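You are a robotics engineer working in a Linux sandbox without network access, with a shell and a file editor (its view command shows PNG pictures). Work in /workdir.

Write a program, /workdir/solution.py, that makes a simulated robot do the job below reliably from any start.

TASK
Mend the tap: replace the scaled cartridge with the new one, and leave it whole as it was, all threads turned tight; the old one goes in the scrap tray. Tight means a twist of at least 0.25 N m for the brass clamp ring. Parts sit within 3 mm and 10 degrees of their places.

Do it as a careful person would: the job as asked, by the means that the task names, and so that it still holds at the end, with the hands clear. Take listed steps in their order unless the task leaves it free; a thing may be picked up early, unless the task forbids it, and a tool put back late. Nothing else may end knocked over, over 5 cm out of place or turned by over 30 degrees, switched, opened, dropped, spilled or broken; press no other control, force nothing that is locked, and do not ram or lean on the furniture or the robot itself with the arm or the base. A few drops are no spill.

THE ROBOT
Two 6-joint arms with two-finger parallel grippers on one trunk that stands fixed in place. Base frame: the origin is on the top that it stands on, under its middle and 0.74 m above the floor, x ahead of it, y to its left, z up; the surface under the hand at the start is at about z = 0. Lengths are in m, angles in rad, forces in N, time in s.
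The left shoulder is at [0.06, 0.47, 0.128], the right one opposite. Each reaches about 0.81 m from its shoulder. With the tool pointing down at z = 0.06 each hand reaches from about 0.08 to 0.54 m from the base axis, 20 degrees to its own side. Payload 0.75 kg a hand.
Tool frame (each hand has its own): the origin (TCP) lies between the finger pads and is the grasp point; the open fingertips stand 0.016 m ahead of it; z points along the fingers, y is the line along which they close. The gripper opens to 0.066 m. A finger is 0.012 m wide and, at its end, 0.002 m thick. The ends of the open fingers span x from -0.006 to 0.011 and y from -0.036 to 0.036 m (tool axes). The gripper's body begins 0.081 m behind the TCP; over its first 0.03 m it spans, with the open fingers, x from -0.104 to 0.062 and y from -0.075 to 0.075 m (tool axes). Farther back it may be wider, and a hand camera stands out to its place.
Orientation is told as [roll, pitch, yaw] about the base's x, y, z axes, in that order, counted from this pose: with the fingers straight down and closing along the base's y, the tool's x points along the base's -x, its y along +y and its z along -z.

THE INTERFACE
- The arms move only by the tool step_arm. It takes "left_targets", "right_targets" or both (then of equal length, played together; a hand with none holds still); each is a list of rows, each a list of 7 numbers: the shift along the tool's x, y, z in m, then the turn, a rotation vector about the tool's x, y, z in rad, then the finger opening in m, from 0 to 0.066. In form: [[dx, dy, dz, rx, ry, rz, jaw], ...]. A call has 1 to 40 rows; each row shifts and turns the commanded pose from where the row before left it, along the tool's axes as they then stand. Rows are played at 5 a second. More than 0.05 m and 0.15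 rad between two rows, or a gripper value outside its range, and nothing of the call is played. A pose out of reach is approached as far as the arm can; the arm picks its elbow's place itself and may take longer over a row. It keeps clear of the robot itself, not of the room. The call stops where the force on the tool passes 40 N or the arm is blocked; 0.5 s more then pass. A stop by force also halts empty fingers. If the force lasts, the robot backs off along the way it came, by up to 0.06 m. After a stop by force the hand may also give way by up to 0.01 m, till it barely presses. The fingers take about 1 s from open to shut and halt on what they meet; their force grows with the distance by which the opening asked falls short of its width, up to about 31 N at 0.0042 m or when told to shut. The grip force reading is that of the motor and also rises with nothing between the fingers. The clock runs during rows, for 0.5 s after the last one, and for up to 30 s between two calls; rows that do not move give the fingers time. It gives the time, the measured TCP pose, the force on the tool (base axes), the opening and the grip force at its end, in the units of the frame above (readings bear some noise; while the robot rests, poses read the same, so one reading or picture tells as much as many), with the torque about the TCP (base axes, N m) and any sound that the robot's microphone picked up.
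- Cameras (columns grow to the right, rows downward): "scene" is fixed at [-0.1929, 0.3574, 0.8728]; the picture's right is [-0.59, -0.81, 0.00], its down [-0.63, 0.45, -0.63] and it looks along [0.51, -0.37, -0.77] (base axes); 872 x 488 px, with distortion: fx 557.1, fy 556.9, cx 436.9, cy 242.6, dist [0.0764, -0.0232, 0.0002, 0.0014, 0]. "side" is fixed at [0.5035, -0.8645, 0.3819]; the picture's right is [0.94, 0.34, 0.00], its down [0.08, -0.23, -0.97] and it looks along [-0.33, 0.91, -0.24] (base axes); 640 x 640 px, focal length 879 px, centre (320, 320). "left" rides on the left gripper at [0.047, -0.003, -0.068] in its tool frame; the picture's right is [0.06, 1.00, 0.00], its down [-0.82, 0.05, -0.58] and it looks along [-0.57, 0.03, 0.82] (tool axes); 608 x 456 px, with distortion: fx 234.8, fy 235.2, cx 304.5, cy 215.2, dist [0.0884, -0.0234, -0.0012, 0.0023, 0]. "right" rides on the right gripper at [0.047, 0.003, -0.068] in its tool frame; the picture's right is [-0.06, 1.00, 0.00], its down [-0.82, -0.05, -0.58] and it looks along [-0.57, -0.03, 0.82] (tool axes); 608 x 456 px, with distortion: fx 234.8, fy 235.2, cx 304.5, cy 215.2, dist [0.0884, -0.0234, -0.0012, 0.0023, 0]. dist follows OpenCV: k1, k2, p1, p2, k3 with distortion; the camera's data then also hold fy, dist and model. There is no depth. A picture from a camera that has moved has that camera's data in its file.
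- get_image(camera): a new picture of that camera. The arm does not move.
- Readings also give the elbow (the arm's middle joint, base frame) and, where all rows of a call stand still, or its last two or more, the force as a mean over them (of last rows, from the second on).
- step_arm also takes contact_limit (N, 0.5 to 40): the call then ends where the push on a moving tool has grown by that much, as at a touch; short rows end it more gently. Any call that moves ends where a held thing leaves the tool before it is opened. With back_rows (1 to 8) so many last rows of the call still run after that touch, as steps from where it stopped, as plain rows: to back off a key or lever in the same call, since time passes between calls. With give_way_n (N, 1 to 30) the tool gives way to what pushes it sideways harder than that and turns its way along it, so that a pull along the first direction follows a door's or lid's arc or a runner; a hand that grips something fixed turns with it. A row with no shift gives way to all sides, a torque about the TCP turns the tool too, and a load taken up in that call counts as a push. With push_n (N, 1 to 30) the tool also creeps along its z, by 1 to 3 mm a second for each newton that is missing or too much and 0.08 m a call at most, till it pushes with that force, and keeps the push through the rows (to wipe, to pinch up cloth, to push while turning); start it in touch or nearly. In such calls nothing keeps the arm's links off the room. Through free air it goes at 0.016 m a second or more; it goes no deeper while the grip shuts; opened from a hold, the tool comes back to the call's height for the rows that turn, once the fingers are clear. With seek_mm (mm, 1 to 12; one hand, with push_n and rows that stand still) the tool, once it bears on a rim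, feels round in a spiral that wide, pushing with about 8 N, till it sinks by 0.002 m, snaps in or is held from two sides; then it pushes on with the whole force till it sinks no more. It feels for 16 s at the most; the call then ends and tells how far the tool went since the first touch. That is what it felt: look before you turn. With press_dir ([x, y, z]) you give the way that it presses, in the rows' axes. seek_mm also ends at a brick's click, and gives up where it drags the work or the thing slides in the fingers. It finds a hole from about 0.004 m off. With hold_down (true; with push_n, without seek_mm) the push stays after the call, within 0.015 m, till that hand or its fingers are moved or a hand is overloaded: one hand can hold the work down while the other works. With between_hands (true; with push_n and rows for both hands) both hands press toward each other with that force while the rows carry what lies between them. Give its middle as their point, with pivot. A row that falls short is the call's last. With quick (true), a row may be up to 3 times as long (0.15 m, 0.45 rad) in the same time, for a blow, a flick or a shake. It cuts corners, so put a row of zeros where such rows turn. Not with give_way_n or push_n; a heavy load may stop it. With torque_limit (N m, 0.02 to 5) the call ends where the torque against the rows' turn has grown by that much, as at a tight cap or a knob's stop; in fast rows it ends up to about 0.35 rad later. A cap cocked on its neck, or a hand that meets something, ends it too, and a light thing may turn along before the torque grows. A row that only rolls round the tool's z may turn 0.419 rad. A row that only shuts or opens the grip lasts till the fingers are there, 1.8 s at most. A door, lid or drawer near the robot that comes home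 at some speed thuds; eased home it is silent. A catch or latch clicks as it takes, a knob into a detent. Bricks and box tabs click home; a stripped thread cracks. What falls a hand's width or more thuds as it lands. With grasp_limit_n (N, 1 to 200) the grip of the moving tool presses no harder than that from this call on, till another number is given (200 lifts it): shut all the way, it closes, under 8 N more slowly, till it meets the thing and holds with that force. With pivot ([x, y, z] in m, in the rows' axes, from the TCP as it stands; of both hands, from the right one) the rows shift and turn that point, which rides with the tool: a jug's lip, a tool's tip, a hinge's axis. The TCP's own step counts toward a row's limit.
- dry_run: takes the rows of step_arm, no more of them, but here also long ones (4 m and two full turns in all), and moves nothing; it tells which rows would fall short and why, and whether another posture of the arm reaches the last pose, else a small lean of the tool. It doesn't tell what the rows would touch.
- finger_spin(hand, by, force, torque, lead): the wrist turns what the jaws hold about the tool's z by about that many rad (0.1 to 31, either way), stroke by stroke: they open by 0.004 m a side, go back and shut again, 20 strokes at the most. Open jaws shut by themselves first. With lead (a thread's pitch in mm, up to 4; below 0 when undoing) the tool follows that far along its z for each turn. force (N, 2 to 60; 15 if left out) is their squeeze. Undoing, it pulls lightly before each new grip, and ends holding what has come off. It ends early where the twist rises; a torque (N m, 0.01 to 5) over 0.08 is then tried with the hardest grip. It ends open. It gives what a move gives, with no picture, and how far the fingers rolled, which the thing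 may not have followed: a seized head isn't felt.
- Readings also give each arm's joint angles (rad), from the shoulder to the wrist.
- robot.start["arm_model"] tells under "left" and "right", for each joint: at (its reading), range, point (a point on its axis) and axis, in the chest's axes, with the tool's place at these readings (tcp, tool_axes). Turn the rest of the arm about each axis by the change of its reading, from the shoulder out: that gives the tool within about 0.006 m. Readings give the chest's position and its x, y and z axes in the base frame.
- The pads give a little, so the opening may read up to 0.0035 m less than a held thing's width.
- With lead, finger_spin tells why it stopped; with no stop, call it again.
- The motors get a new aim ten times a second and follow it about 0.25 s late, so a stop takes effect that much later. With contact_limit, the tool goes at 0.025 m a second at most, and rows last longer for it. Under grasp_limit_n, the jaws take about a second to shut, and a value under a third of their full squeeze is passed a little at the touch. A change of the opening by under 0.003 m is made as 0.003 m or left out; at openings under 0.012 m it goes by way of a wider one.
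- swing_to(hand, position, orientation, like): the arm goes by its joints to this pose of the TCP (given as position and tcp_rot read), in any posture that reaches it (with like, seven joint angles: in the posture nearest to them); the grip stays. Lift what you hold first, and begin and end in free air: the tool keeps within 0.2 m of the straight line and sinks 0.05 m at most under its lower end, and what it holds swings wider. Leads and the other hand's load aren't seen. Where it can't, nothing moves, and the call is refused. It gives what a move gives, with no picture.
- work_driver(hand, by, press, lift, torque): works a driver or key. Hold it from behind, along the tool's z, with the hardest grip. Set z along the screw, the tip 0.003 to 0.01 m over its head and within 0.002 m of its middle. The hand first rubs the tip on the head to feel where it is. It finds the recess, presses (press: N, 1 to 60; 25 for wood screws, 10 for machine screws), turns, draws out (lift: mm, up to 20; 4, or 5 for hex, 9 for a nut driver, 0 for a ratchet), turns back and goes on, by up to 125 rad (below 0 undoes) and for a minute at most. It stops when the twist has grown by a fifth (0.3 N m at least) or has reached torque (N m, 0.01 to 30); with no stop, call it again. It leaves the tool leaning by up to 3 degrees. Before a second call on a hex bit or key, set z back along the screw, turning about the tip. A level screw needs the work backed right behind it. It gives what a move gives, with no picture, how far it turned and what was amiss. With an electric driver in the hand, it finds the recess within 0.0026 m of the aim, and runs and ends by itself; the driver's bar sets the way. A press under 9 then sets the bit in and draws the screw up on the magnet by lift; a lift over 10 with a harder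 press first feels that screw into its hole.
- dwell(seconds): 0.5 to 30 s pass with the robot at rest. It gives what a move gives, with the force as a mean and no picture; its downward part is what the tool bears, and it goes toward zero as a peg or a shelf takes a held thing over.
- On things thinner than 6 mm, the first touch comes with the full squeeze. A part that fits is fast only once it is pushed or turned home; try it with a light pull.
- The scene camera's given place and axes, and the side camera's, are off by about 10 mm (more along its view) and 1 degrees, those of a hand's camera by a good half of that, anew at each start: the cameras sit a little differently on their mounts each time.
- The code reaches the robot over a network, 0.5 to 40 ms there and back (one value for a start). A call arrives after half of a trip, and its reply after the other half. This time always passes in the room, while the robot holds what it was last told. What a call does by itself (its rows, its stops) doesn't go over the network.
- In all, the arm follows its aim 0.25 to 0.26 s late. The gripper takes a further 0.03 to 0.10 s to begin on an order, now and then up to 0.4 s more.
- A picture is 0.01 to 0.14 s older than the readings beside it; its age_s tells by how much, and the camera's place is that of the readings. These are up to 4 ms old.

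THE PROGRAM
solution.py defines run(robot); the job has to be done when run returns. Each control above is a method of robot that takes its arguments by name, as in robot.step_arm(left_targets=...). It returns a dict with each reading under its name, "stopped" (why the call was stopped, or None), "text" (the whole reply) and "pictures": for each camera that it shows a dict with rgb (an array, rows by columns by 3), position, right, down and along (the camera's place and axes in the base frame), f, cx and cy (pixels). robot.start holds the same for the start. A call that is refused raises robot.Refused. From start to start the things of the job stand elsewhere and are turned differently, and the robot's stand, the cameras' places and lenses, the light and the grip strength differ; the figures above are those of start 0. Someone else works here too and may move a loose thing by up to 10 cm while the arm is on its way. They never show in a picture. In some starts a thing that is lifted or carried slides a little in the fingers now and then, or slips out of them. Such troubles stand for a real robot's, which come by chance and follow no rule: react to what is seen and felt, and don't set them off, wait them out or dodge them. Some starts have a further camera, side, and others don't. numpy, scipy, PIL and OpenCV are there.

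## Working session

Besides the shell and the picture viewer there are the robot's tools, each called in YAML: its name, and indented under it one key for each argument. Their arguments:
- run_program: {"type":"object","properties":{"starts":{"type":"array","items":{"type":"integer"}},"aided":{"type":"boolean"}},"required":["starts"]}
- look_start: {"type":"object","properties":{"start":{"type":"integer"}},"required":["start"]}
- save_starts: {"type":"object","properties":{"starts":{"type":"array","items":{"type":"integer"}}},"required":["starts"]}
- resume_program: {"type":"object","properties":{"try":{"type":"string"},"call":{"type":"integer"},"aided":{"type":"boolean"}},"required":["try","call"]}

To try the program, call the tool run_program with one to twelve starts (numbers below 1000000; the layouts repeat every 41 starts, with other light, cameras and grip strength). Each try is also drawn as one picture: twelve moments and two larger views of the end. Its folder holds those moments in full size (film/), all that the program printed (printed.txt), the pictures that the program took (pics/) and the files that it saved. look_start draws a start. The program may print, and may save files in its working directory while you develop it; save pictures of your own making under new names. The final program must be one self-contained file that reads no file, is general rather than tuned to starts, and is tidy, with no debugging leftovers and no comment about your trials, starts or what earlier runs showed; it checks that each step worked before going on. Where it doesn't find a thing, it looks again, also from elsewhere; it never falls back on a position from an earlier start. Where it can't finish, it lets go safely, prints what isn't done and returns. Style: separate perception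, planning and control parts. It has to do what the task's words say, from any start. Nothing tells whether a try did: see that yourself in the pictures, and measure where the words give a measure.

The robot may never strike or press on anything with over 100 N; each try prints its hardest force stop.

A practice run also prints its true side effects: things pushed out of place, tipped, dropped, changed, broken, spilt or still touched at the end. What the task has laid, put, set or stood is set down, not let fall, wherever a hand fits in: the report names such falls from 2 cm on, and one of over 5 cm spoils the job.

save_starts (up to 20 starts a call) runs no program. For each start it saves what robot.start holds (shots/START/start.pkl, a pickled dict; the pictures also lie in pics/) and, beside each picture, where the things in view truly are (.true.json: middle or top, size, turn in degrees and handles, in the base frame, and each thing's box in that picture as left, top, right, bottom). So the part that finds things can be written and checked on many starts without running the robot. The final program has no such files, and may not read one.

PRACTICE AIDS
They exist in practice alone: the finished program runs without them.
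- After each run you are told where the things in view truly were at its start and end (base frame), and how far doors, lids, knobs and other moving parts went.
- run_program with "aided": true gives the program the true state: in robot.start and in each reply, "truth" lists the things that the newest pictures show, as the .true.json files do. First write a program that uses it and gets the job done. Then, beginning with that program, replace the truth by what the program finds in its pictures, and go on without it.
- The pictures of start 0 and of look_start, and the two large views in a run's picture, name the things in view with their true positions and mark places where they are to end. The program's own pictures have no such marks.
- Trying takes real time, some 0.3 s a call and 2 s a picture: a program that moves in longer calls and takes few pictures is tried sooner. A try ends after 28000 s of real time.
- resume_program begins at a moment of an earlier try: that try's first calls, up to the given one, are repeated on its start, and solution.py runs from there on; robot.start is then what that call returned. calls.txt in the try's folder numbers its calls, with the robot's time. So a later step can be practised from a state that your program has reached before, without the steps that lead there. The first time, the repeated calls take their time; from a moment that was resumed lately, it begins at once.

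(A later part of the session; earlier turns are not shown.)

View /workdir/pics/leaf.png

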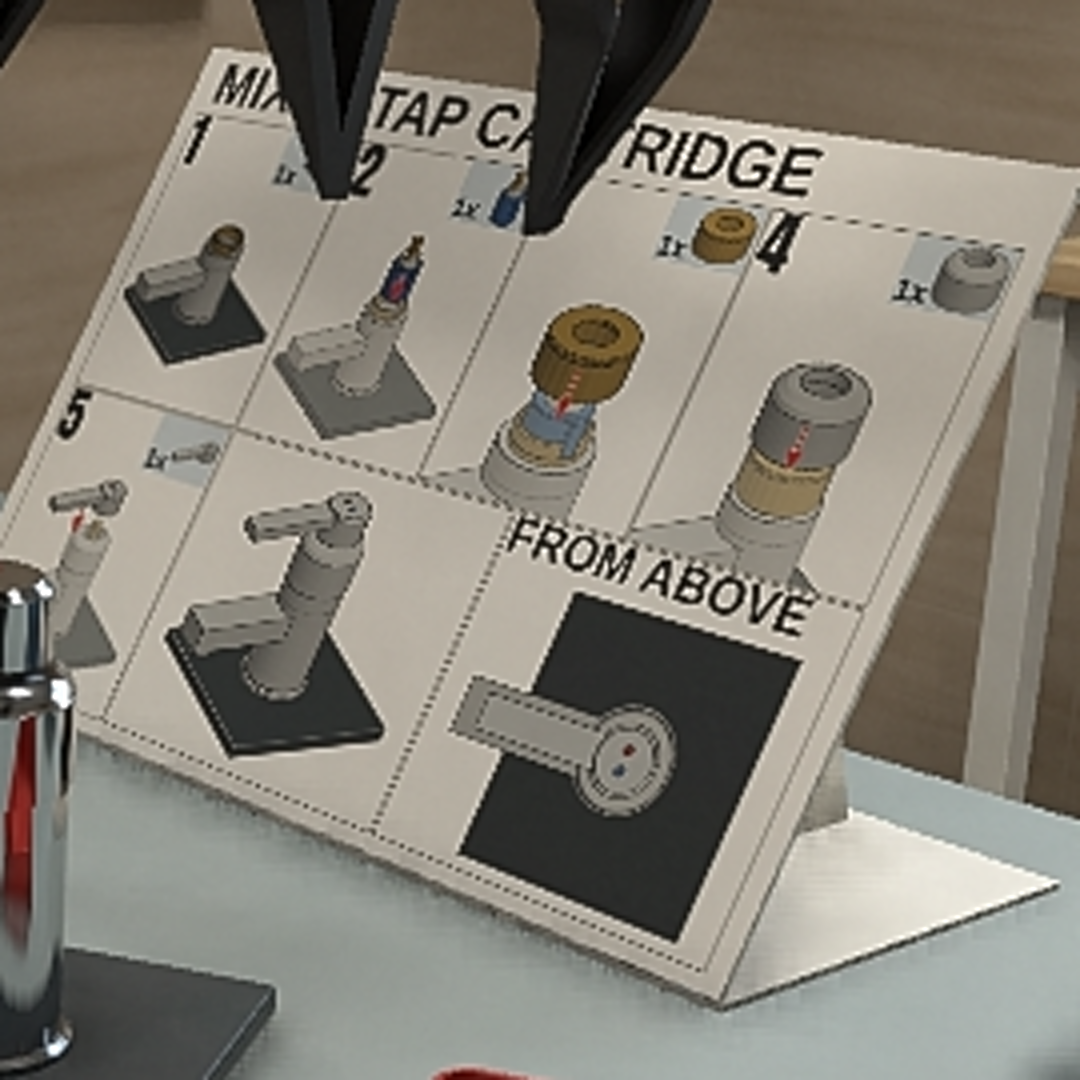

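View /workdir/pics/taps.png

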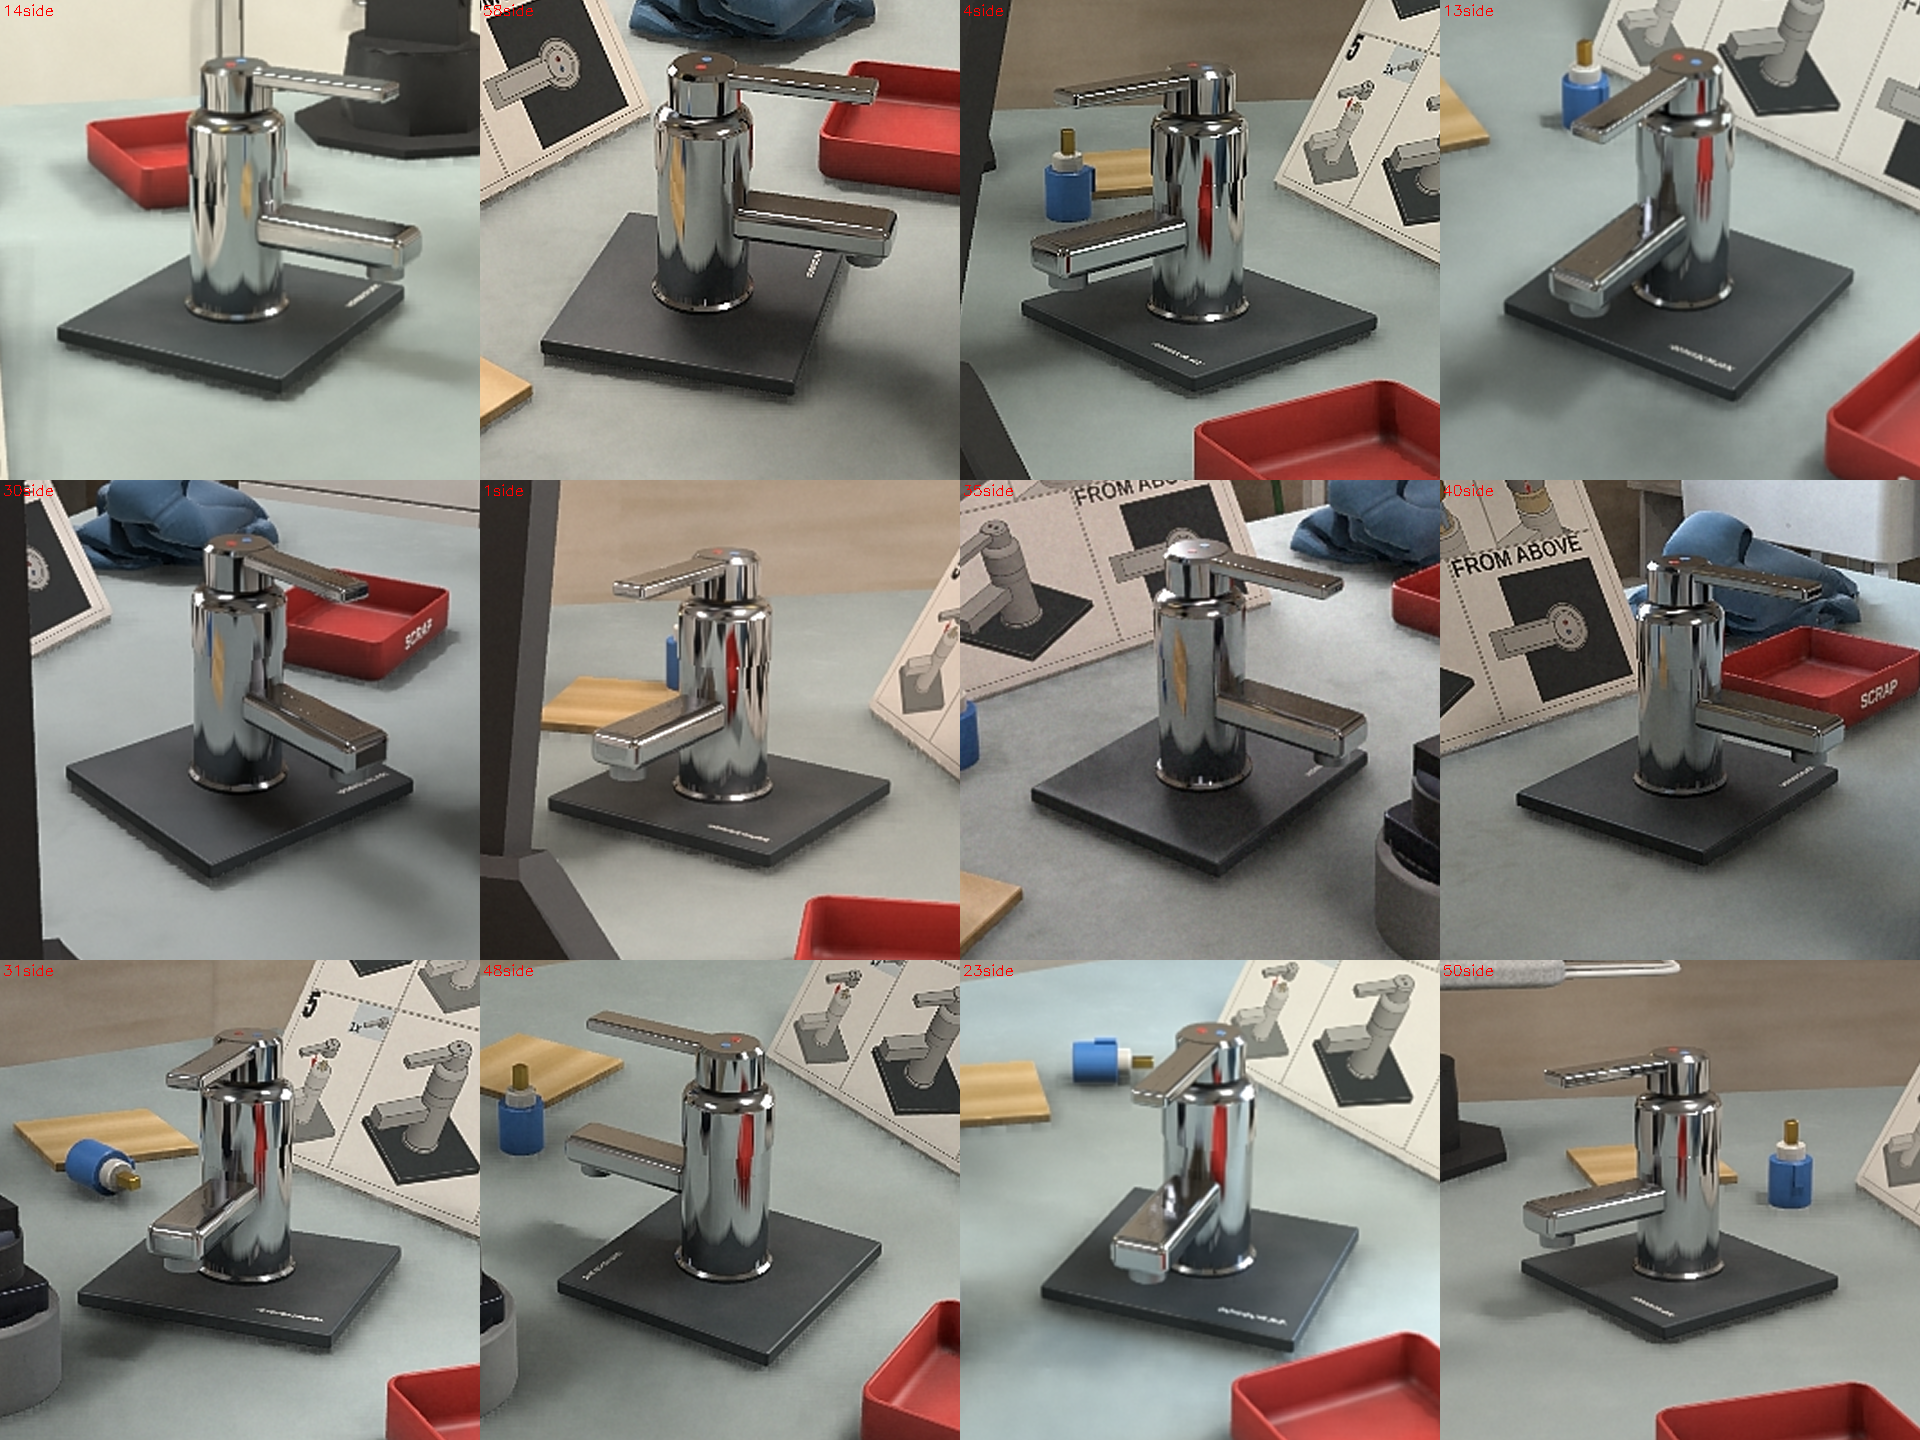

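```bash
mkdir -p /workdir/dev && cd /workdir && cat > dev/xlib.py <<'E'
import pickle, time, os
import numpy as np
from scipy.spatial.transform import Rotation as Rot
np.set_printoptions(precision=4, suppress=True, linewidth=200)
R0 = np.diag([-1.0, 1.0, -1.0])
def rpy2R(r): return Rot.from_euler('xyz', r).as_matrix() @ R0
def R2rpy(R): return Rot.from_matrix(R @ R0).as_euler('xyz')
def Rz(a): return Rot.from_rotvec([0, 0, a]).as_matrix()
def rv(R): return Rot.from_matrix(R).as_rotvec()
def ex(v): return Rot.from_rotvec(v).as_matrix()
LOG = []
class X:
    def __init__(s, robot):
        s.robot = robot; s.last = dict(robot.start); s.truth = {}
        s.cmd = {}
        s.jaw = {}
        s.note(robot.start, 'start', {})
        for h in ('left', 'right'):
            s.cmd[h] = s.pose(h); s.jaw[h] = s.last[h + '_width']
    def note(s, r, name, args):
        for k, v in r.items(): s.last[k] = v
        for t in r.get('truth', []) or []:
            s.truth[t['name']] = t
        LOG.append((name, args, r, {h: (c[0].copy(), c[1].copy()) for h, c in s.cmd.items()}))
        return r
    def call(s, name, **a):
        return s.note(getattr(s.robot, name)(**a), name, a)
    def pose(s, h): return np.array(s.last[h + '_position']), rpy2R(s.last[h + '_tcp_rot'])
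    def rows(s, h, p1, R1, jaw, step=0.03, turn=0.12):
        p0, Ra = s.cmd[h]
        w = rv(Ra.T @ R1)
        n = int(max(1, np.ceil(np.linalg.norm(p1 - p0) / step), np.ceil(np.linalg.norm(w) / turn)))
        rows = []
        for i in range(n):
            Ri = Ra @ ex(w * i / n)
            rows.append([float(v) for v in (*(Ri.T @ (p1 - p0) / n), *(w / n), jaw)])
        return rows
    def go(s, h, p=None, R=None, jaw=None, step=0.03, turn=0.12, still=0, **kw):
        p = s.cmd[h][0] if p is None else np.array(p, float)
        R = s.cmd[h][1] if R is None else R
        if jaw is not None: s.jaw[h] = jaw
        rows = s.rows(h, p, R, s.jaw[h], step, turn) + [[0] * 6 + [s.jaw[h]]] * still
        s.cmd[h] = (p, R)
        for i in range(0, len(rows), 40):
            r = s.call('step_arm', **{h + '_targets': rows[i:i + 40]}, **kw)
            if r['stopped']: break
        return r
    def rel(s, h, d, **kw): return s.go(h, s.cmd[h][0] + np.array(d), **kw)
    def show(s, h, tag=''):
        p, R = s.pose(h); L = s.last
        print(f"{tag:14s} t={L['time']:.1f} p={p} rpy={np.degrees(R2rpy(R)).round(2)} dp={(1000*(p-s.cmd[h][0])).round(1)} dr={np.degrees(rv(R@s.cmd[h][1].T)).round(2)} F={L[h+'_ft_force']} M={L[h+'_moment']} w={L[h+'_width']} g={L[h+'_finger_force']} stop={L['stopped']}")
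    def tshow(s, *names):
        for n in names or s.truth:
            t = s.truth.get(n)
            if t: print('   ', {k: v for k, v in t.items() if k != 'box'})
    def pic(s, c): return s.call('get_image', camera=c)
    def save(s):
        pickle.dump(LOG, open('log.pkl', 'wb'))
E
cat > dev/e1.py <<'E'
def run(robot):
    x = X(robot)
    print(os.getcwd(), os.listdir('.'))
    h = 'left'
    x.show(h, 'start')
    for i in range(2):
        t0 = time.time()
        r = x.go(h); x.show(h, 'zero')
        print(time.time() - t0, list(r.keys()), list(r['pictures'].keys()))
    print(r['text'])
    c = np.array(x.truth['chrome dome']['centre'])
    yaw = np.radians(x.truth['chrome dome']['yaw'] + 90)
    x.go(h, [c[0] - 0.0, c[1], 0.28], Rz(yaw) @ R0); x.show(h, 'above')
    t0 = time.time(); r = x.pic(h); print(time.time() - t0, r['text'], list(r.keys()))
    for i in range(3):
        x.go(h); x.show(h, 'zero')
    for d in ([0.002,0,0],[0.002,0,0],[0.002,0,0],[0.002,0,0],[0.002,0,0],[-0.002,0,0],[-0.002,0,0],[-0.002,0,0],[-0.002,0,0],[-0.002,0,0],
              [0,0.002,0],[0,0.002,0],[0,0.002,0],[0,0.002,0],[0,-0.002,0],[0,-0.002,0],[0,-0.002,0],[0,-0.002,0],
              [0,0,-0.002],[0,0,-0.002],[0,0,-0.002],[0,0,-0.002],[0,0,0.002],[0,0,0.002],[0,0,0.002],[0,0,0.002]):
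        x.rel(h, d); x.show(h, str(d))
    x.go(h, [c[0], c[1], 0.22]); x.show(h, 'z22'); x.pic(h)
    x.go(h, [c[0], c[1], 0.19]); x.show(h, 'z19'); x.pic(h)
    x.go(h, R=Rz(yaw - np.pi / 2) @ R0); x.show(h, 'rot'); x.pic(h); x.pic('side')
    x.go(h, [c[0], c[1], 0.24]); x.show(h, 'z24'); x.pic(h)
    x.go(h, jaw=0.03, still=4); x.show(h, 'jaw'); x.pic(h)
    x.go(h, jaw=0.0, still=4); x.show(h, 'jaw'); x.pic(h)
    x.tshow()
    x.save()
E
cat dev/xlib.py dev/e1.py > solution.py
```

```text
(no output)
```

run_program:
  starts: [0]
  aided: true

```text
start 0: the program ran to its end; ended at 35 s after 46 calls; force stops 0; side effects: none; picture: runs/004_start0/film.png
truly, at the start (base frame, m): spare basin tap middle [0.226, 0.099, 0.055], turned -75.0 degrees; new cartridge middle [0.302, 0.354, 0.042], turned -153.0 degrees; chrome dome middle [0.245, 0.105, 0.117], turned -75.0 degrees; chrome lever middle [0.207, 0.094, 0.15], turned -75.0 degrees; scrap top [0.244, -0.141, 0.004], turned -81.0 degrees; cartridge board middle [0.257, 0.362, 0.004], turned -61.0 degrees; tap leaflet middle [0.527, 0.162, 0.133], turned -81.0 degrees; blue shorts middle [0.539, -0.299, 0.033], its own corners (two of the hem, then the upper outer ends) [[0.493, -0.289, 0.001], [0.502, -0.419, 0.001], [0.607, -0.417, 0.006], [0.632, -0.269, 0.002]], the middle of its top edge [0.559, -0.375, 0.001], 18% lying open
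truly, at the end (base frame, m): spare basin tap middle [0.226, 0.099, 0.055], turned -75.0 degrees; new cartridge middle [0.302, 0.354, 0.042], turned -153.0 degrees; chrome dome middle [0.245, 0.105, 0.117], turned -75.0 degrees; chrome lever middle [0.207, 0.094, 0.15], turned -75.0 degrees; scrap top [0.244, -0.141, 0.004], turned -81.0 degrees; tap leaflet middle [0.527, 0.162, 0.133], turned -81.0 degrees; scrap tray middle [0.244, -0.141, 0.018], turned -81.0 degrees; cartridge board middle [0.257, 0.362, 0.004], turned -61.0 degrees; blue shorts middle [0.539, -0.299, 0.033], its own corners (two of the hem, then the upper outer ends) [[0.493, -0.289, 0.001], [0.502, -0.419, 0.001], [0.607, -0.417, 0.006], [0.632, -0.269, 0.002]], the middle of its top edge [0.559, -0.375, 0.001], 18% lying open
2107] rpy=[ 1.72  0.06 15.01] dp=[ 1.  -2.3 -9.3] dr=[1.65 0.5  0.01] F=[8.5, -15.9, 4.9] M=[0.25, 0.15, 0.02] w=0.066 g=0.1 stop=None
z19            t=27.1 p=[0.2459 0.1028 0.1849] rpy=[ 1.2   0.   15.01] dp=[ 0.9 -2.2 -5.1] dr=[1.16 0.31 0.01] F=[6.7, -12.3, 4.9] M=[0.31, 0.14, 0.0] w=0.066 g=0.0 stop=None
rot            t=30.4 p=[0.2461 0.1035 0.1819] rpy=[  0.11   1.2  -74.89] dp=[ 1.1 -1.5 -8.1] dr=[1.19 0.2  0.11] F=[6.6, -13.4, 4.6] M=[0.31, 0.19, 0.04] w=0.066 g=0.1 stop=None
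z24            t=31.5 p=[0.2456 0.1045 0.2262] rpy=[  0.     1.72 -75.  ] dp=[  0.6  -0.5 -13.8] dr=[ 1.66  0.44 -0.  ] F=[-0.6, -0.9, -7.4] M=[-0.28, -0.06, 0.05] w=0.066 g=0.0 stop=None
jaw            t=33.5 p=[0.2456 0.1047 0.2302] rpy=[  0.    1.6 -75. ] dp=[ 0.6 -0.3 -9.8] dr=[ 1.55  0.42 -0.  ] F=[-0.3, 1.5, -7.2] M=[-0.27, -0.11, -0.02] w=0.03 g=0.0 stop=None
jaw            t=35.4 p=[0.2455 0.1048 0.2308] rpy=[  0.    1.6 -75. ] dp=[ 0.5 -0.2 -9.2] dr=[ 1.55  0.42 -0.  ] F=[0.1, -0.9, -5.0] M=[-0.3, -0.13, 0.0] w=0.0 g=24.1 stop=None
    {'name': 'spare basin tap', 'centre': [0.226, 0.099, 0.055], 'size': [0.16, 0.19, 0.11], 'yaw': -75.0, 'tilt': 0, 'foot_top_z': [0.0, 0.11]}
    {'name': 'new cartridge', 'centre': [0.302, 0.354, 0.042], 'size': [0.038, 0.035, 0.068], 'yaw': -153.0, 'tilt': 0, 'foot_top_z': [0.008, 0.076]}
    {'name': 'chrome dome', 'centre': [0.245, 0.105, 0.117], 'size': [0.058, 0.058, 0.038], 'yaw': -75.0, 'tilt': 0, 'foot_top_z': [0.098, 0.136]}
    {'name': 'chrome lever', 'centre': [0.207, 0.094, 0.15], 'size': [0.042, 0.121, 0.024], 'yaw': -75.0, 'tilt': 0, 'foot_top_z': [0.138, 0.162]}
    {'name': 'scrap', 'top': [0.244, -0.141, 0.004], 'size': [0.144, 0.114], 'yaw': -81.0}
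    {'name': 'cartridge board', 'centre': [0.257, 0.362, 0.004], 'size': [0.12, 0.12, 0.008], 'yaw': -61.0, 'tilt': 0, 'foot_top_z': [0.0, 0.008]}
    {'name': 'tap leaflet', 'centre': [0.527, 0.162, 0.133], 'size': [0.42, 0.193, 0.265], 'yaw': -81.0, 'tilt': 0, 'foot_top_z': [0.0, 0.265]}
    {'name': 'blue shorts', 'centre': [0.539, -0.299, 0.033], 'corners': [[0.446, -0.225, 0.034], [0.501, -0.449, 0.002], [0.62, -0.423, 0.003], [0.593, -0.194, 0.001]], 'top_z': 0.115, 'own_corners': [[0.493, -0.289, 0.001], [0.502, -0.419, 0.001], [0.607, -0.417, 0.006], [0.632, -0.269, 0.002]], 'lies_open': 0.18, 'neck': [0.559, -0.375, 0.001]}
    {'name': 'scrap tray', 'centre': [0.244, -0.141, 0.018], 'size': [0.15, 0.12, 0.035], 'yaw': -81.0, 'tilt': 0, 'foot_top_z': [0.0, 0.035]}
```

```bash
cd /workdir/runs/004_start0; ls . pics film; head -c 9000 printed.txt; head -5 calls.txt
```

```text
.:
calls.txt
film
film.png
log.pkl
pics
printed.txt
solution.py

film:
00_0s.png
01_6s.png
02_6s.png
03_11s.png
04_16s.png
05_16s.png
06_21s.png
07_21s.png
08_27s.png
09_33s.png
10_33s.png
11_35s.png

pics:
000_left.json
000_left.png
000_right.json
000_right.png
000_scene.json
000_scene.png
000_side.json
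000_side.png
004_left.json
004_left.png
039_left.json
039_left.png
042_left.json
042_left.png
044_left.json
044_left.png
045_side.json
045_side.png
047_left.json
047_left.png
050_left.json
050_left.png
052_left.json
052_left.png
/workdir/runs/004_start0 ['.link', 'solution.py', 'printed.txt', 'pics']
start          t=0.0 p=[0.2979 0.2944 0.3254] rpy=[ 0.29  0.4  -0.  ] dp=[0. 0. 0.] dr=[0. 0. 0.] F=[0.0, -0.3, 1.2] M=[0.02, 0.01, -0.03] w=0.066 g=0.0 stop=None
zero           t=0.8 p=[0.2979 0.2944 0.3254] rpy=[ 0.29  0.4  -0.  ] dp=[0. 0. 0.] dr=[0. 0. 0.] F=[1.5, -1.7, 4.1] M=[0.17, 0.26, -0.04] w=0.066 g=0.1 stop=None
0.6091208457946777 ['stopped', 'text', 'time', 'left_position', 'left_tcp_rot', 'left_ft_force', 'left_mean force', 'left_moment', 'left_width', 'left_finger_force', 'left_joint angles', 'left_elbow', 'right_position', 'right_tcp_rot', 'right_ft_force', 'right_mean force', 'right_moment', 'right_width', 'right_finger_force', 'right_joint angles', 'right_elbow', "left joints allow a turn about the tool's z of", 'chest position', 'chest axes', 'truth', 'pictures'] []
zero           t=1.5 p=[0.2979 0.2944 0.3253] rpy=[ 0.29  0.4  -0.  ] dp=[ 0.   0.  -0.1] dr=[0. 0. 0.] F=[2.6, -1.6, 4.1] M=[0.21, 0.21, -0.03] w=0.066 g=0.0 stop=None
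0.5403008460998535 ['stopped', 'text', 'time', 'left_position', 'left_tcp_rot', 'left_ft_force', 'left_mean force', 'left_moment', 'left_width', 'left_finger_force', 'left_joint angles', 'left_elbow', 'right_position', 'right_tcp_rot', 'right_ft_force', 'right_mean force', 'right_moment', 'right_width', 'right_finger_force', 'right_joint angles', 'right_elbow', "left joints allow a turn about the tool's z of", 'chest position', 'chest axes', 'truth', 'pictures'] []
time: 1.5
left_position: [0.2979, 0.2944, 0.3253]
left_tcp_rot: [0.005, 0.007, 0.0]
left_ft_force: [2.6, -1.6, 4.1]
left_mean force: [2.35, -1.88, 3.79]
left_moment: [0.21, 0.21, -0.03]
left_width: 0.066
left_finger_force: 0.0
left_joint angles: [0.637, -0.157, 0.0, 1.419, 0.0, 1.89, 0.635]
left_elbow: [0.0691, 0.4628, 0.434]
right_position: [0.3009, -0.4697, 0.326]
right_tcp_rot: [0.0, 0.007, -0.002]
right_ft_force: [1.0, -0.6, 1.2]
right_mean force: [0.92, -0.31, 1.07]
right_moment: [-0.04, 0.06, 0.0]
right_width: 0.066
right_finger_force: 0.0
right_joint angles: [0.002, -0.335, 0.0, 1.583, 0.0, 1.901, 0.002]
right_elbow: [0.0179, -0.47, 0.431]
left joints allow a turn about the tool's z of: [3.665, -2.269]
chest position: [-0.0001, 0.0001, 0.1281]
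chest axes: [[1.0, 0.0, 0.0], [0.0, 1.0, 0.0], [0.0, 0.0, 1.0]]
above          t=3.5 p=[0.2453 0.1078 0.2806] rpy=[ 0.4  -0.11 14.78] dp=[0.3 2.8 0.6] dr=[ 0.42 -0.01 -0.22] F=[-6.9, 12.6, -9.9] M=[0.19, 0.06, 0.01] w=0.066 g=0.0 stop=None
0.6161446571350098 taken ['stopped', 'text', 'taken', 'truth', 'pictures']
zero           t=4.2 p=[0.2448 0.1069 0.2805] rpy=[ 0.29 -0.23 15.01] dp=[-0.2  1.9  0.5] dr=[ 0.34 -0.15  0.01] F=[-5.2, 13.8, -7.0] M=[0.2, 0.07, -0.04] w=0.066 g=0.0 stop=None
zero           t=5.0 p=[0.2448 0.1067 0.2806] rpy=[ 0.29 -0.23 15.01] dp=[-0.2  1.7  0.6] dr=[ 0.34 -0.15  0.01] F=[-6.2, 12.4, -7.3] M=[0.2, 0.08, -0.04] w=0.066 g=0.1 stop=None
zero           t=5.7 p=[0.2448 0.1066 0.2806] rpy=[ 0.29 -0.23 15.01] dp=[-0.2  1.6  0.6] dr=[ 0.34 -0.15  0.01] F=[-5.1, 10.9, -6.4] M=[0.2, 0.05, -0.06] w=0.066 g=0.1 stop=None
[0.002, 0, 0]  t=6.5 p=[0.245  0.1063 0.2807] rpy=[ 0.17 -0.23 15.01] dp=[-2.   1.3  0.7] dr=[ 0.23 -0.18  0.01] F=[-7.2, 12.6, -9.5] M=[0.01, -0.02, 0.02] w=0.066 g=0.0 stop=None
[0.002, 0, 0]  t=7.2 p=[0.2464 0.1057 0.2809] rpy=[ 0.11 -0.17 15.13] dp=[-2.6  0.7  0.9] dr=[ 0.16 -0.14  0.13] F=[-8.0, 14.2, -9.7] M=[-0.12, -0.1, 0.04] w=0.066 g=0.0 stop=None
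[0.002, 0, 0]  t=7.9 p=[0.2487 0.1058 0.281 ] rpy=[ 0.11 -0.17 15.13] dp=[-2.3  0.8  1. ] dr=[ 0.16 -0.14  0.13] F=[-8.9, 14.5, -10.2] M=[-0.26, -0.18, 0.03] w=0.066 g=0.2 stop=None
[0.002, 0, 0]  t=8.7 p=[0.2506 0.105  0.281 ] rpy=[-0.   -0.17 15.13] dp=[-2.4  0.   1. ] dr=[ 0.04 -0.17  0.13] F=[-7.9, 14.3, -10.7] M=[-0.29, -0.15, 0.04] w=0.066 g=0.0 stop=None
[0.002, 0, 0]  t=9.4 p=[0.2526 0.1061 0.2808] rpy=[-0.   -0.17 15.13] dp=[-2.4  1.1  0.8] dr=[ 0.04 -0.17  0.13] F=[-5.9, 10.3, -7.4] M=[-0.05, -0.04, 0.04] w=0.066 g=0.1 stop=None
[-0.002, 0, 0] t=10.2 p=[0.2527 0.1057 0.2803] rpy=[ 0.11 -0.17 15.13] dp=[-0.3  0.7  0.3] dr=[ 0.16 -0.14  0.13] F=[-5.1, 9.6, -6.3] M=[-0.1, -0.06, 0.0] w=0.066 g=0.1 stop=None
[-0.002, 0, 0] t=10.9 p=[0.2514 0.1048 0.2803] rpy=[ 0.11 -0.17 15.01] dp=[ 0.4 -0.2  0.3] dr=[ 0.16 -0.14  0.01] F=[-0.1, 0.7, 1.9] M=[0.07, 0.01, -0.01] w=0.066 g=0.2 stop=None
[-0.002, 0, 0] t=11.7 p=[0.2497 0.104  0.2801] rpy=[ 0.17 -0.17 15.13] dp=[ 0.7 -1.   0.1] dr=[ 0.21 -0.12  0.13] F=[2.9, -5.4, 6.5] M=[0.15, 0.07, -0.02] w=0.066 g=0.0 stop=None
[-0.002, 0, 0] t=12.4 p=[0.2485 0.104  0.2777] rpy=[ 0.52 -0.11 15.07] dp=[ 1.5 -1.  -2.3] dr=[0.53 0.02 0.07] F=[4.1, -7.4, 8.0] M=[0.23, 0.12, -0.04] w=0.066 g=0.0 stop=None
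[-0.002, 0, 0] t=13.1 p=[0.2466 0.1037 0.2757] rpy=[ 0.69 -0.11 15.01] dp=[ 1.6 -1.3 -4.3] dr=[0.69 0.07 0.01] F=[5.4, -10.1, 8.2] M=[0.31, 0.14, -0.03] w=0.066 g=0.1 stop=None
[0, 0.002, 0]  t=13.9 p=[0.2462 0.1043 0.2729] rpy=[ 1.15  0.   15.01] dp=[ 1.2 -2.7 -7.1] dr=[1.11 0.3  0.01] F=[7.1, -13.5, 7.9] M=[0.3, 0.13, -0.01] w=0.066 g=0.0 stop=None
[0, 0.002, 0]  t=14.6 p=[0.2459 0.105  0.2708] rpy=[ 1.43  0.11 15.01] dp=[ 0.9 -4.  -9.2] dr=[1.35 0.48 0.01] F=[7.2, -16.2, 8.7] M=[0.31, 0.13, -0.01] w=0.066 g=0.1 stop=None
[0, 0.002, 0]  t=15.3 p=[0.2449 0.1065 0.2696] rpy=[ 1.6   0.11 15.07] dp=[ -0.1  -4.5 -10.4] dr=[1.52 0.53 0.07] F=[7.5, -16.5, 8.6] M=[0.28, 0.12, 0.01] w=0.066 g=0.1 stop=None
[0, 0.002, 0]  t=16.1 p=[0.2459 0.1081 0.2706] rpy=[ 1.49  0.11 15.13] dp=[ 0.9 -4.9 -9.4] dr=[1.41 0.5  0.12] F=[8.1, -16.5, 7.4] M=[0.19, 0.07, 0.02] w=0.066 g=0.0 stop=None
[0, -0.002, 0] t=16.8 p=[0.2458 0.1084 0.2703] rpy=[ 1.6   0.11 15.07] dp=[ 0.8 -2.6 -9.7] dr=[1.52 0.53 0.07] F=[0.0, -0.5, -5.3] M=[0.03, -0.02, 0.01] w=0.066 g=0.0 stop=None
[0, -0.002, 0] t=17.6 p=[0.246  0.1077 0.2718] rpy=[ 1.32  0.11 15.13] dp=[ 1.  -1.3 -8.2] dr=[1.24 0.45 0.12] F=[-2.1, 4.8, -7.2] M=[-0.2, -0.11, 0.0] w=0.066 g=0.1 stop=None
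[0, -0.002, 0] t=18.3 p=[0.2461 0.1062 0.2763] rpy=[ 0.63 -0.11 15.07] dp=[ 1.1 -0.8 -3.7] dr=[0.64 0.05 0.07] F=[-4.0, 10.8, -9.4] M=[-0.27, -0.12, -0.04] w=0.066 g=0.0 stop=None
[0, -0.002, 0] t=19.0 p=[0.245  0.1054 0.2775] rpy=[ 0.4  -0.11 15.01] dp=[ 0.   0.4 -2.5] dr=[ 0.42 -0.01  0.01] F=[-4.7, 10.9, -9.9] M=[-0.3, -0.13, -0.01] w=0.066 g=0.0 stop=None
[0, 0, -0.002] t=19.8 p=[0.2454 0.105  0.2787] rpy=[ 0.23 -0.17 15.01] dp=[0.4 0.  0.7] dr=[ 0.27 -0.11  0.01] F=[-1.7, 4.6, -1.4] M=[0.2, 0.07, -0.04] w=0.066 g=0.0 stop=None
[0, 0, -0.002] t=20.5 p=[0.2453 0.1043 0.2763] rpy=[ 0.23 -0.17 15.01] dp=[ 0.3 -0.7  0.3] dr=[ 0.27 -0.11  0.01] F=[3.1, -5.8, 7.1] M=[0.26, 0.13, -0.01] w=0.066 g=0.1 stop=None
[0, 0, -0.002] t=21.2 p=[0.2454 0.104  0.2737] rpy=[ 0.29 -0.11 15.01] dp=[ 0.4 -1.  -0.3] dr=[ 0.31 -0.04  0.01] F=[2.9, -6.3, 7.8] M=[0.3, 0.13, -0.03] w=0.066 g=0.1 stop=None
[0, 0, -0.002] t=22.0 p=[0.2453 0.1038 0.2718] rpy=[ 0.29 -0.11 15.01] dp=[ 0.3 -1.2 -0.2] dr=[ 0.31 -0.04  0.01] F=[3.6, -6.5, 7.3] M=[0.29, 0.14, -0.04] w=0.066 g=0.0 stop=None
[0, 0, 0.002]  t=22.7 p=[0.2453 0.1038 0.2716] rpy=[ 0.29 -0.11 15.01] dp=[ 0.3 -1.2 -2.4] dr=[ 0.31 -0.04  0.01] F=[3.9, -6.7, 6.0] M=[0.06, 0.02, 0.0] w=0.066 g=0.0 stop=None
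[0, 0, 0.002]  t=23.6 p=[0.245  0.1043 0.2716] rpy=[ 0.46 -0.06 15.01] dp=[ 0.  -0.7 -4.4] dr=[0.46 0.06 0.01] F=[-0.8, 3.1, -4.7] M=[-0.3, -0.16, 0.02] w=0.066 g=0.1 stop=None
[0, 0, 0.002]  t=24.3 p=[0.2447 0.1049 0.2736] rpy=[ 0.57 -0.06 15.01] dp=[-0.3 -0.1 -4.4] dr=[0.57 0.09 0.01] F=[-4.5, 10.5, -9.2] M=[-0.28, -0.13, 0.0] w=0.066 g=0.1 stop=None
[0, 0, 0.002]  t=25.1 p=[0.2447 0.1053 0.276 ] rpy=[ 0.57 -0.06 15.01] dp=[-0.3  0.3 -4. ] dr=[0.57 0.09 0.01] F=[-4.8, 10.7, -9.1] M=[-0.35, -0.14, -0.04] w=0.066 g=0.1 stop=None
z22            t=26.2 p=[0.246  0.1027 0.2107] rpy=[ 1.72  0.06 15.01] dp=[ 1.  -2.3 -9.3] dr=[1.65 0.5  0.01] F=[8.5, -15.9, 4.9] M=[0.25, 0.15, 0.02] w=0.066 g=0.1 stop=None
z19            t=27.1 p=[0.2459 0.1028 0.1849] rpy=[ 1.2   0.   15.01] dp=[ 0.9 -2.2 -5.1] dr=[1.16 0.31 0.01] F=[6.7, -12.3, 4.9] M=[0.31, 0.14, 0.0] w=0.066 g=0.0 stop=None
rot            t=30.4 p=[0.2461 0.1035 0.1819] rpy=[  0.11   1.2  -74.89] dp=[ 1.1 -1.5 -8.1] dr=[1.19 0.2  0.11] F=[6.6, -13.4, 4.6] M=[0.31, 0.19, 0.04] w=0.066 g=0.1 stop=None
z24            t=31.5 p=[0.2456 0.1045 0.2262] rpy=[  0.     1.72 -75.  ] dp=[  0.6  -0.5 -13.8] dr=[ 1.66  0.44 -0.  ] F=[-0.6, -0.9, -7.4] M=[-0.28, -0.06, 0.05] w=0.066 g=0.0 stop=None
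jaw            t=33.5 p=[0.2456 0.1047 0.2302] rpy=[  0.    1.6 -75. ] dp=[ 0.6 -0.3 -9.8] dr=[ 1.55  0.42 -0.  ] F=[-0.3, 1.5, -7.2] M=[-0.27, -0.11, -0.02] w=0.03 g=0.0 stop=None
jaw            t=35.4 p=[0.2455 0.1048 0.2308] rpy=[  0.    1.6 -75. ] dp=[ 0.5 -0.2 -9.2] dr=[ 1.55  0.42 -0.  ] F=[0.1, -0.9, -5.0] M=[-0.3, -0.13, 0.0] w=0.0 g=24.1 stop=None
    {'name': 'spare basin tap', 'centre': [0.226, 0.099, 0.055], 'size': [0.16, 0.19, 0.11], 'yaw': -75.0, 'tilt': 0, 'foot_top_z': [0.0, 0.11]}
    {'name': 'n1 0.8 s step_arm
2 1.5 s step_arm
3 3.5 s step_arm
4 3.5 s get_image
5 4.2 s step_arm
```

```bash
cd /workdir; cat > dev/tile.py <<'E'
import sys, cv2, numpy as np, os
def tile(paths, out, cols=3, scale=1.0, crop=None):
    ims=[]
    for p in paths:
        im=cv2.imread(p) if isinstance(p,str) else p
        if crop: im=im[crop[1]:crop[3],crop[0]:crop[2]]
        if scale!=1: im=cv2.resize(im,None,fx=scale,fy=scale,interpolation=cv2.INTER_CUBIC if scale>1 else cv2.INTER_AREA)
        im=im.copy()
        if isinstance(p,str): cv2.putText(im,os.path.basename(p)[:-4],(2,15),0,0.5,(0,0,255),1)
        ims.append(im)
    H=max(i.shape[0] for i in ims); W=max(i.shape[1] for i in ims)
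    ims=[cv2.copyMakeBorder(i,0,H-i.shape[0],0,W-i.shape[1],0) for i in ims]
    cols=min(cols,len(ims))
    while len(ims)%cols: ims.append(np.zeros_like(ims[0]))
    cv2.imwrite(out,np.vstack([np.hstack(ims[i:i+cols]) for i in range(0,len(ims),cols)]))
if __name__=='__main__':
    import argparse
    a=argparse.ArgumentParser(); a.add_argument('f',nargs='+'); a.add_argument('-c',type=int,default=3); a.add_argument('-s',type=float,default=1); a.add_argument('-o',default='/workdir/pics/t.png'); a.add_argument('-k',type=int,nargs=4)
    a=a.parse_args(); tile(a.f,a.o,a.c,a.s,a.k)
E
cd runs/004_start0/pics; python3 /workdir/dev/tile.py 004_left.png 039_left.png 042_left.png 044_left.png 050_left.png 052_left.png
```

```text
(no output)
```

View /workdir/pics/t.png

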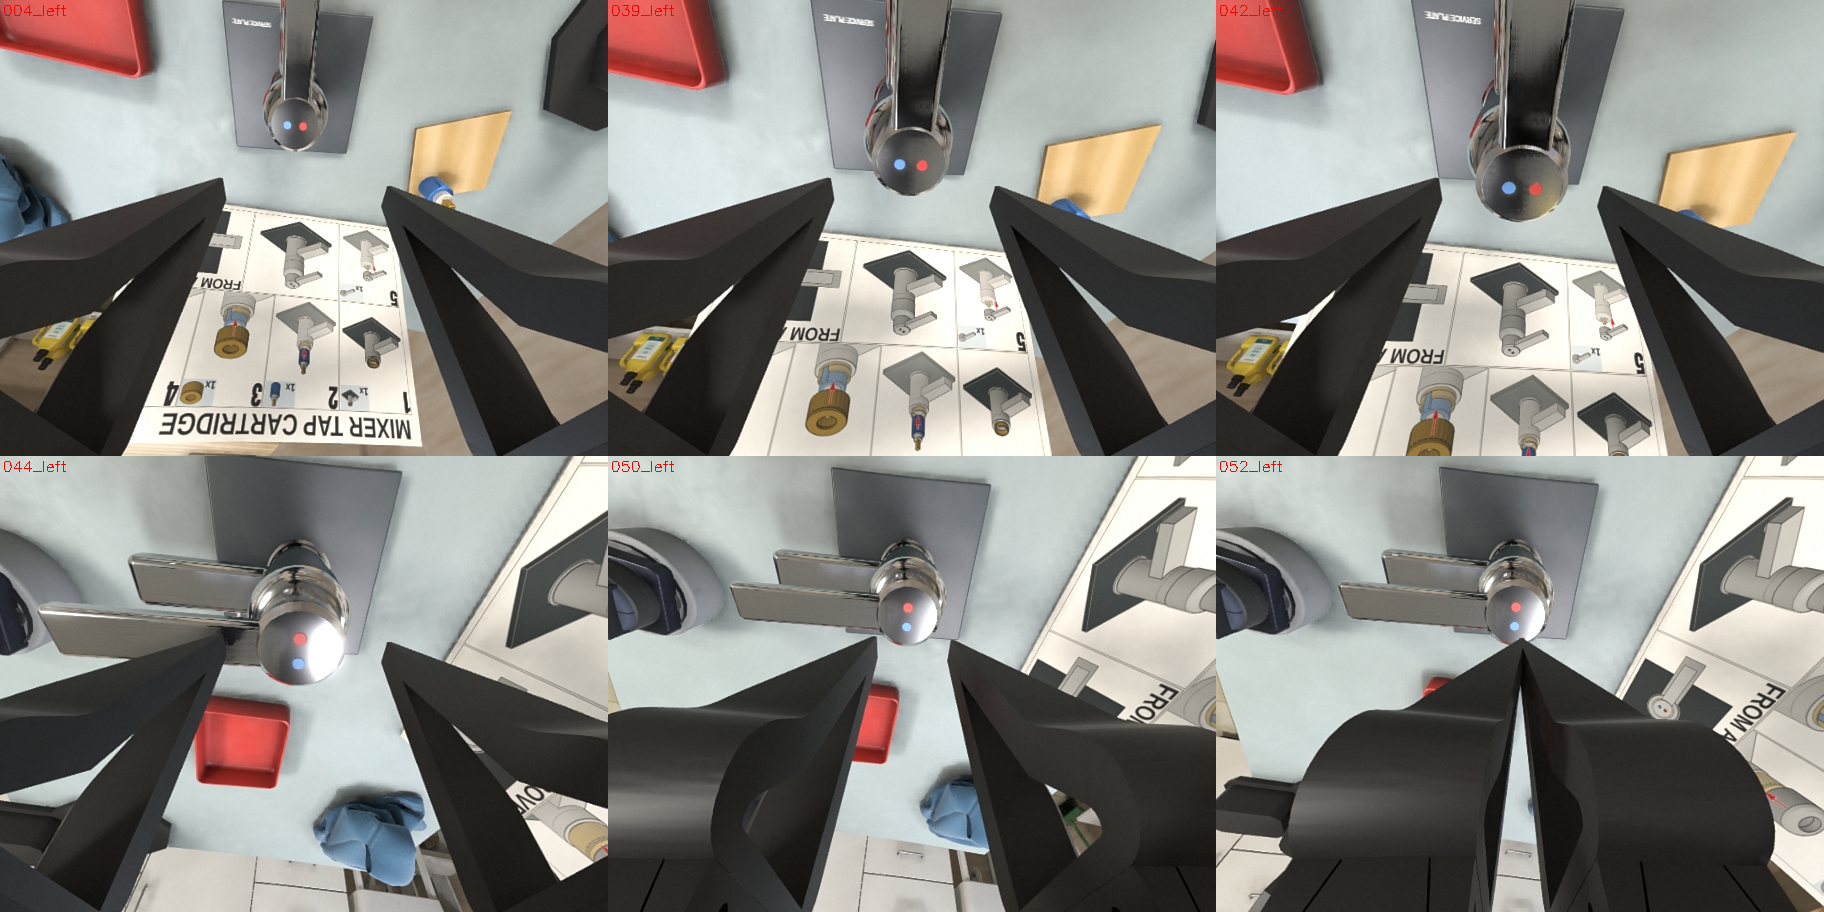

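```bash
cd /workdir; cat > dev/cam.py <<'E'
import json, cv2, numpy as np, pickle
from scipy.spatial.transform import Rotation as Rot
np.set_printoptions(precision=4, suppress=True, linewidth=200)
def loadpic(path):
    j=json.load(open(path[:-4]+'.json')); j['rgb']=cv2.imread(path)[...,::-1].copy()
    for k in ('position','right','down','along'): j[k]=np.array(j[k])
    return j
def Kd(p): return np.array([[p['f'],0,p['cx']],[0,p.get('fy',p['f']),p['cy']],[0,0,1.]]), np.array(p.get('dist',[0,0,0,0,0]),float)
def RT(p): return np.stack([p['right'],p['down'],p['along']],1), p['position']
def proj(p,X,R=None,t=None):
    if R is None: R,t=RT(p)
    K,d=Kd(p)
    return cv2.projectPoints((np.asarray(X,float).reshape(-1,3)-t)@R,np.zeros(3),np.zeros(3),K,d)[0][:,0]
def ray(p,uv):
    K,d=Kd(p); n=cv2.undistortPoints(np.asarray(uv,float).reshape(-1,1,2),K,d)[:,0]
    return np.c_[n,np.ones(len(n))]
E
python3 - <<'E'
import sys; sys.path.insert(0,'/workdir/dev')
from cam import *
from tile import tile
ims=[]
yaw=np.radians(-75); Rt=Rot.from_euler('z',yaw).as_matrix(); c=np.array([0.245,0.105,0])
for n in ('004_left','044_left','050_left','045_side'):
    p=loadpic(f'/workdir/runs/004_start0/pics/{n}.png')
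    im=cv2.resize(p['rgb'][...,::-1],None,fx=2,fy=2,interpolation=cv2.INTER_CUBIC)
    P=np.array([[.08,.075,.008],[-.08,.075,.008],[-.08,-.075,.008],[.08,-.075,.008],[0,0,.162],[0,-0.1,.162]])@Rt.T+c
    uv=proj(p,P)
    for u in uv: cv2.circle(im,tuple((u*2+.5).round().astype(int)),3,(0,255,0),-1)
    ims.append(im[:520,200:1000] if 'left' in n else im[500:1020,400:1200])
tile(ims,'/workdir/pics/t.png',2)
E
```

```text
(no output)
```

View /workdir/pics/t.png

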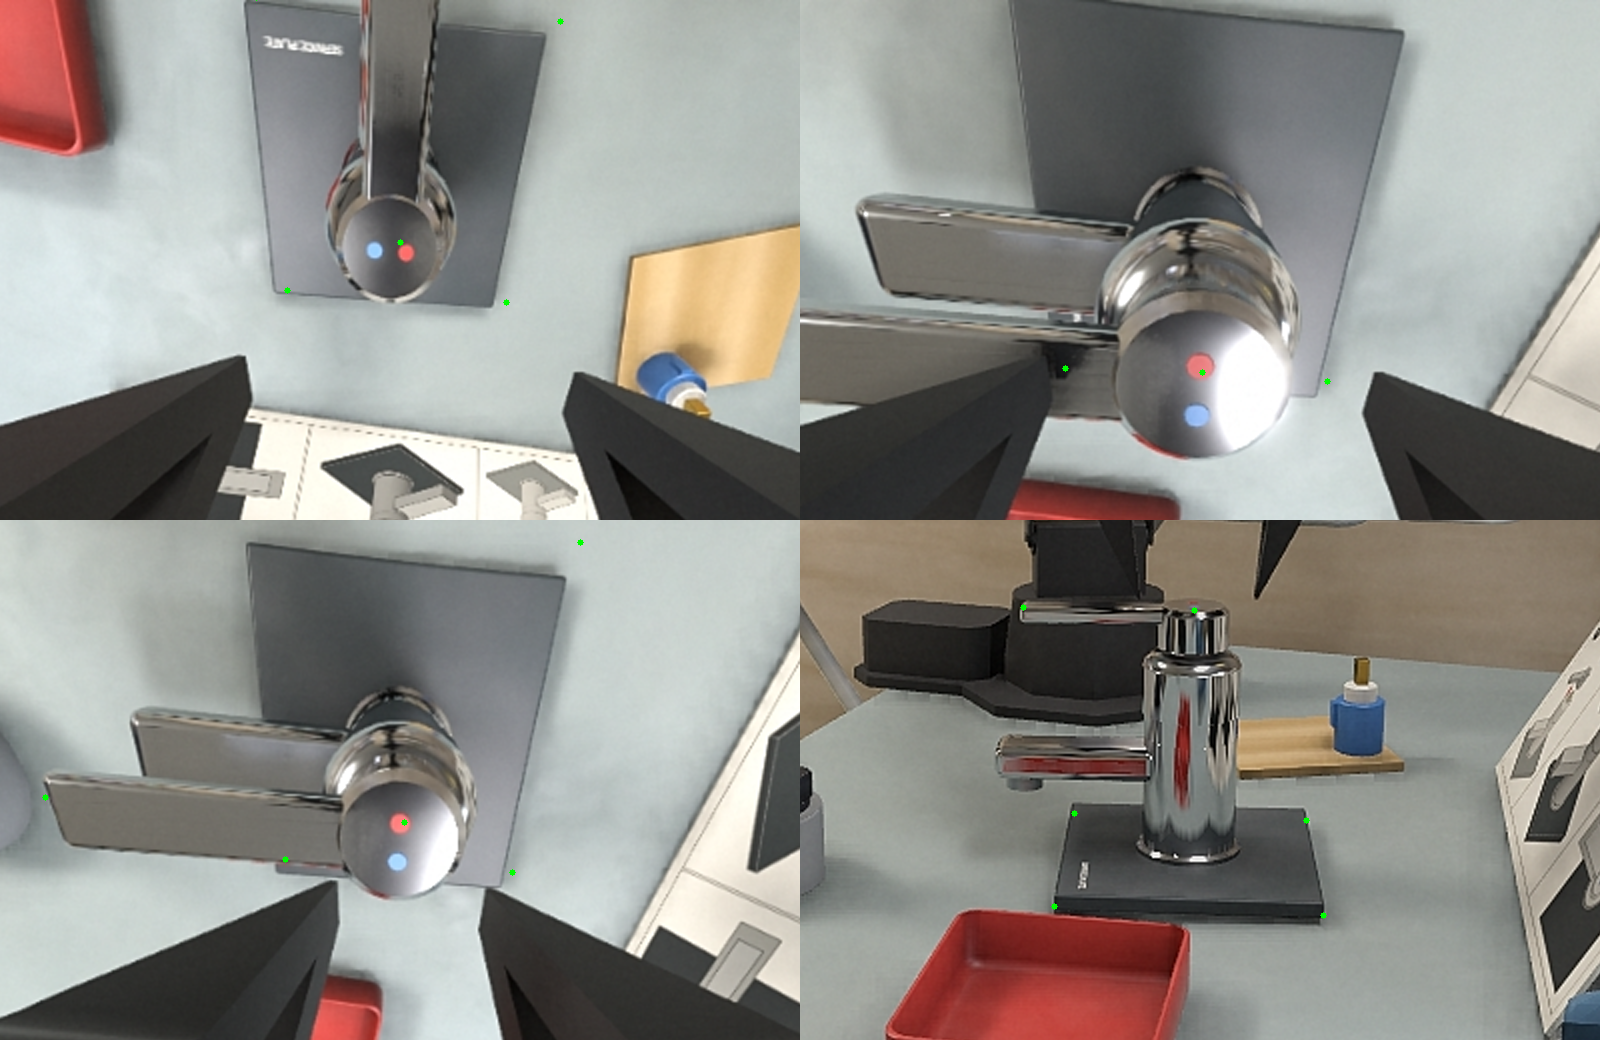

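```bash
cd /workdir && cat >> dev/xlib.py <<'E'
    def settle(s, h, p, R=None, n=4, tol=0.001, **kw):
        p = np.array(p, float); R = s.cmd[h][1] if R is None else R
        s.go(h, p, R, still=1, **kw)
        for i in range(n):
            q, Q = s.pose(h)
            e = p - q; w = rv(R @ Q.T)
            if np.linalg.norm(e) < tol and np.linalg.norm(w) < 0.01: break
            s.go(h, s.cmd[h][0] + 0.7 * e, ex(0.7 * w) @ s.cmd[h][1], still=1)
    def txt(s):
        print('   |', ' | '.join(l for l in s.last['text'].split('\n') if not l.startswith(('left_', 'right_', 'chest', 'time'))))
E
cat > dev/e2.py <<'E'
def run(robot):
    x = X(robot)
    h = 'left'
    c = np.array(x.truth['chrome dome']['centre']); c[2] = 0
    yaw = np.radians(x.truth['chrome dome']['yaw'] + 90)
    R = Rz(yaw) @ R0
    Z = np.array([0, 0, 1.])
    x.go(h, c + 0.28 * Z, R)
    x.settle(h, c + 0.2 * Z, R); x.show(h, 'above'); x.pic(h)
    x.settle(h, c + 0.158 * Z, R); x.show(h, 'at'); x.pic(h); x.pic('side')
    x.go(h, jaw=0.0, still=2); x.show(h, 'grip'); x.pic(h); x.pic('side')
    for i in range(8):
        x.rel(h, 0.006 * Z, step=0.003); x.show(h, 'pull'); x.txt()
    x.pic(h); x.pic('side'); x.tshow('chrome lever', 'spare basin tap')
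    x.go(h, c + 0.23 * Z)
    P = np.array([0.33, 0.22, 0.0])
    x.go(h, P + 0.23 * Z, Rz(0.) @ R0); x.pic('side'); x.pic(h)
    x.go(h, P + 0.05 * Z); x.show(h, 'low')
    for i in range(8):
        x.rel(h, -0.005 * Z, step=0.003); x.show(h, 'down'); x.txt()
    x.pic(h); x.pic('side');x.tshow('chrome lever')
    x.go(h, jaw=0.066, still=2); x.show(h, 'open'); x.pic(h); x.tshow('chrome lever')
    x.go(h, P + 0.1 * Z); x.pic(h)
    x.go(h, P + 0.22 * Z)
    x.settle(h, c + 0.2 * Z, R); x.show(h, 'above'); x.pic(h); x.pic('side')
    x.tshow()
    x.save()
E
cat dev/xlib.py dev/e2.py > solution.py
```

```text
(no output)
```

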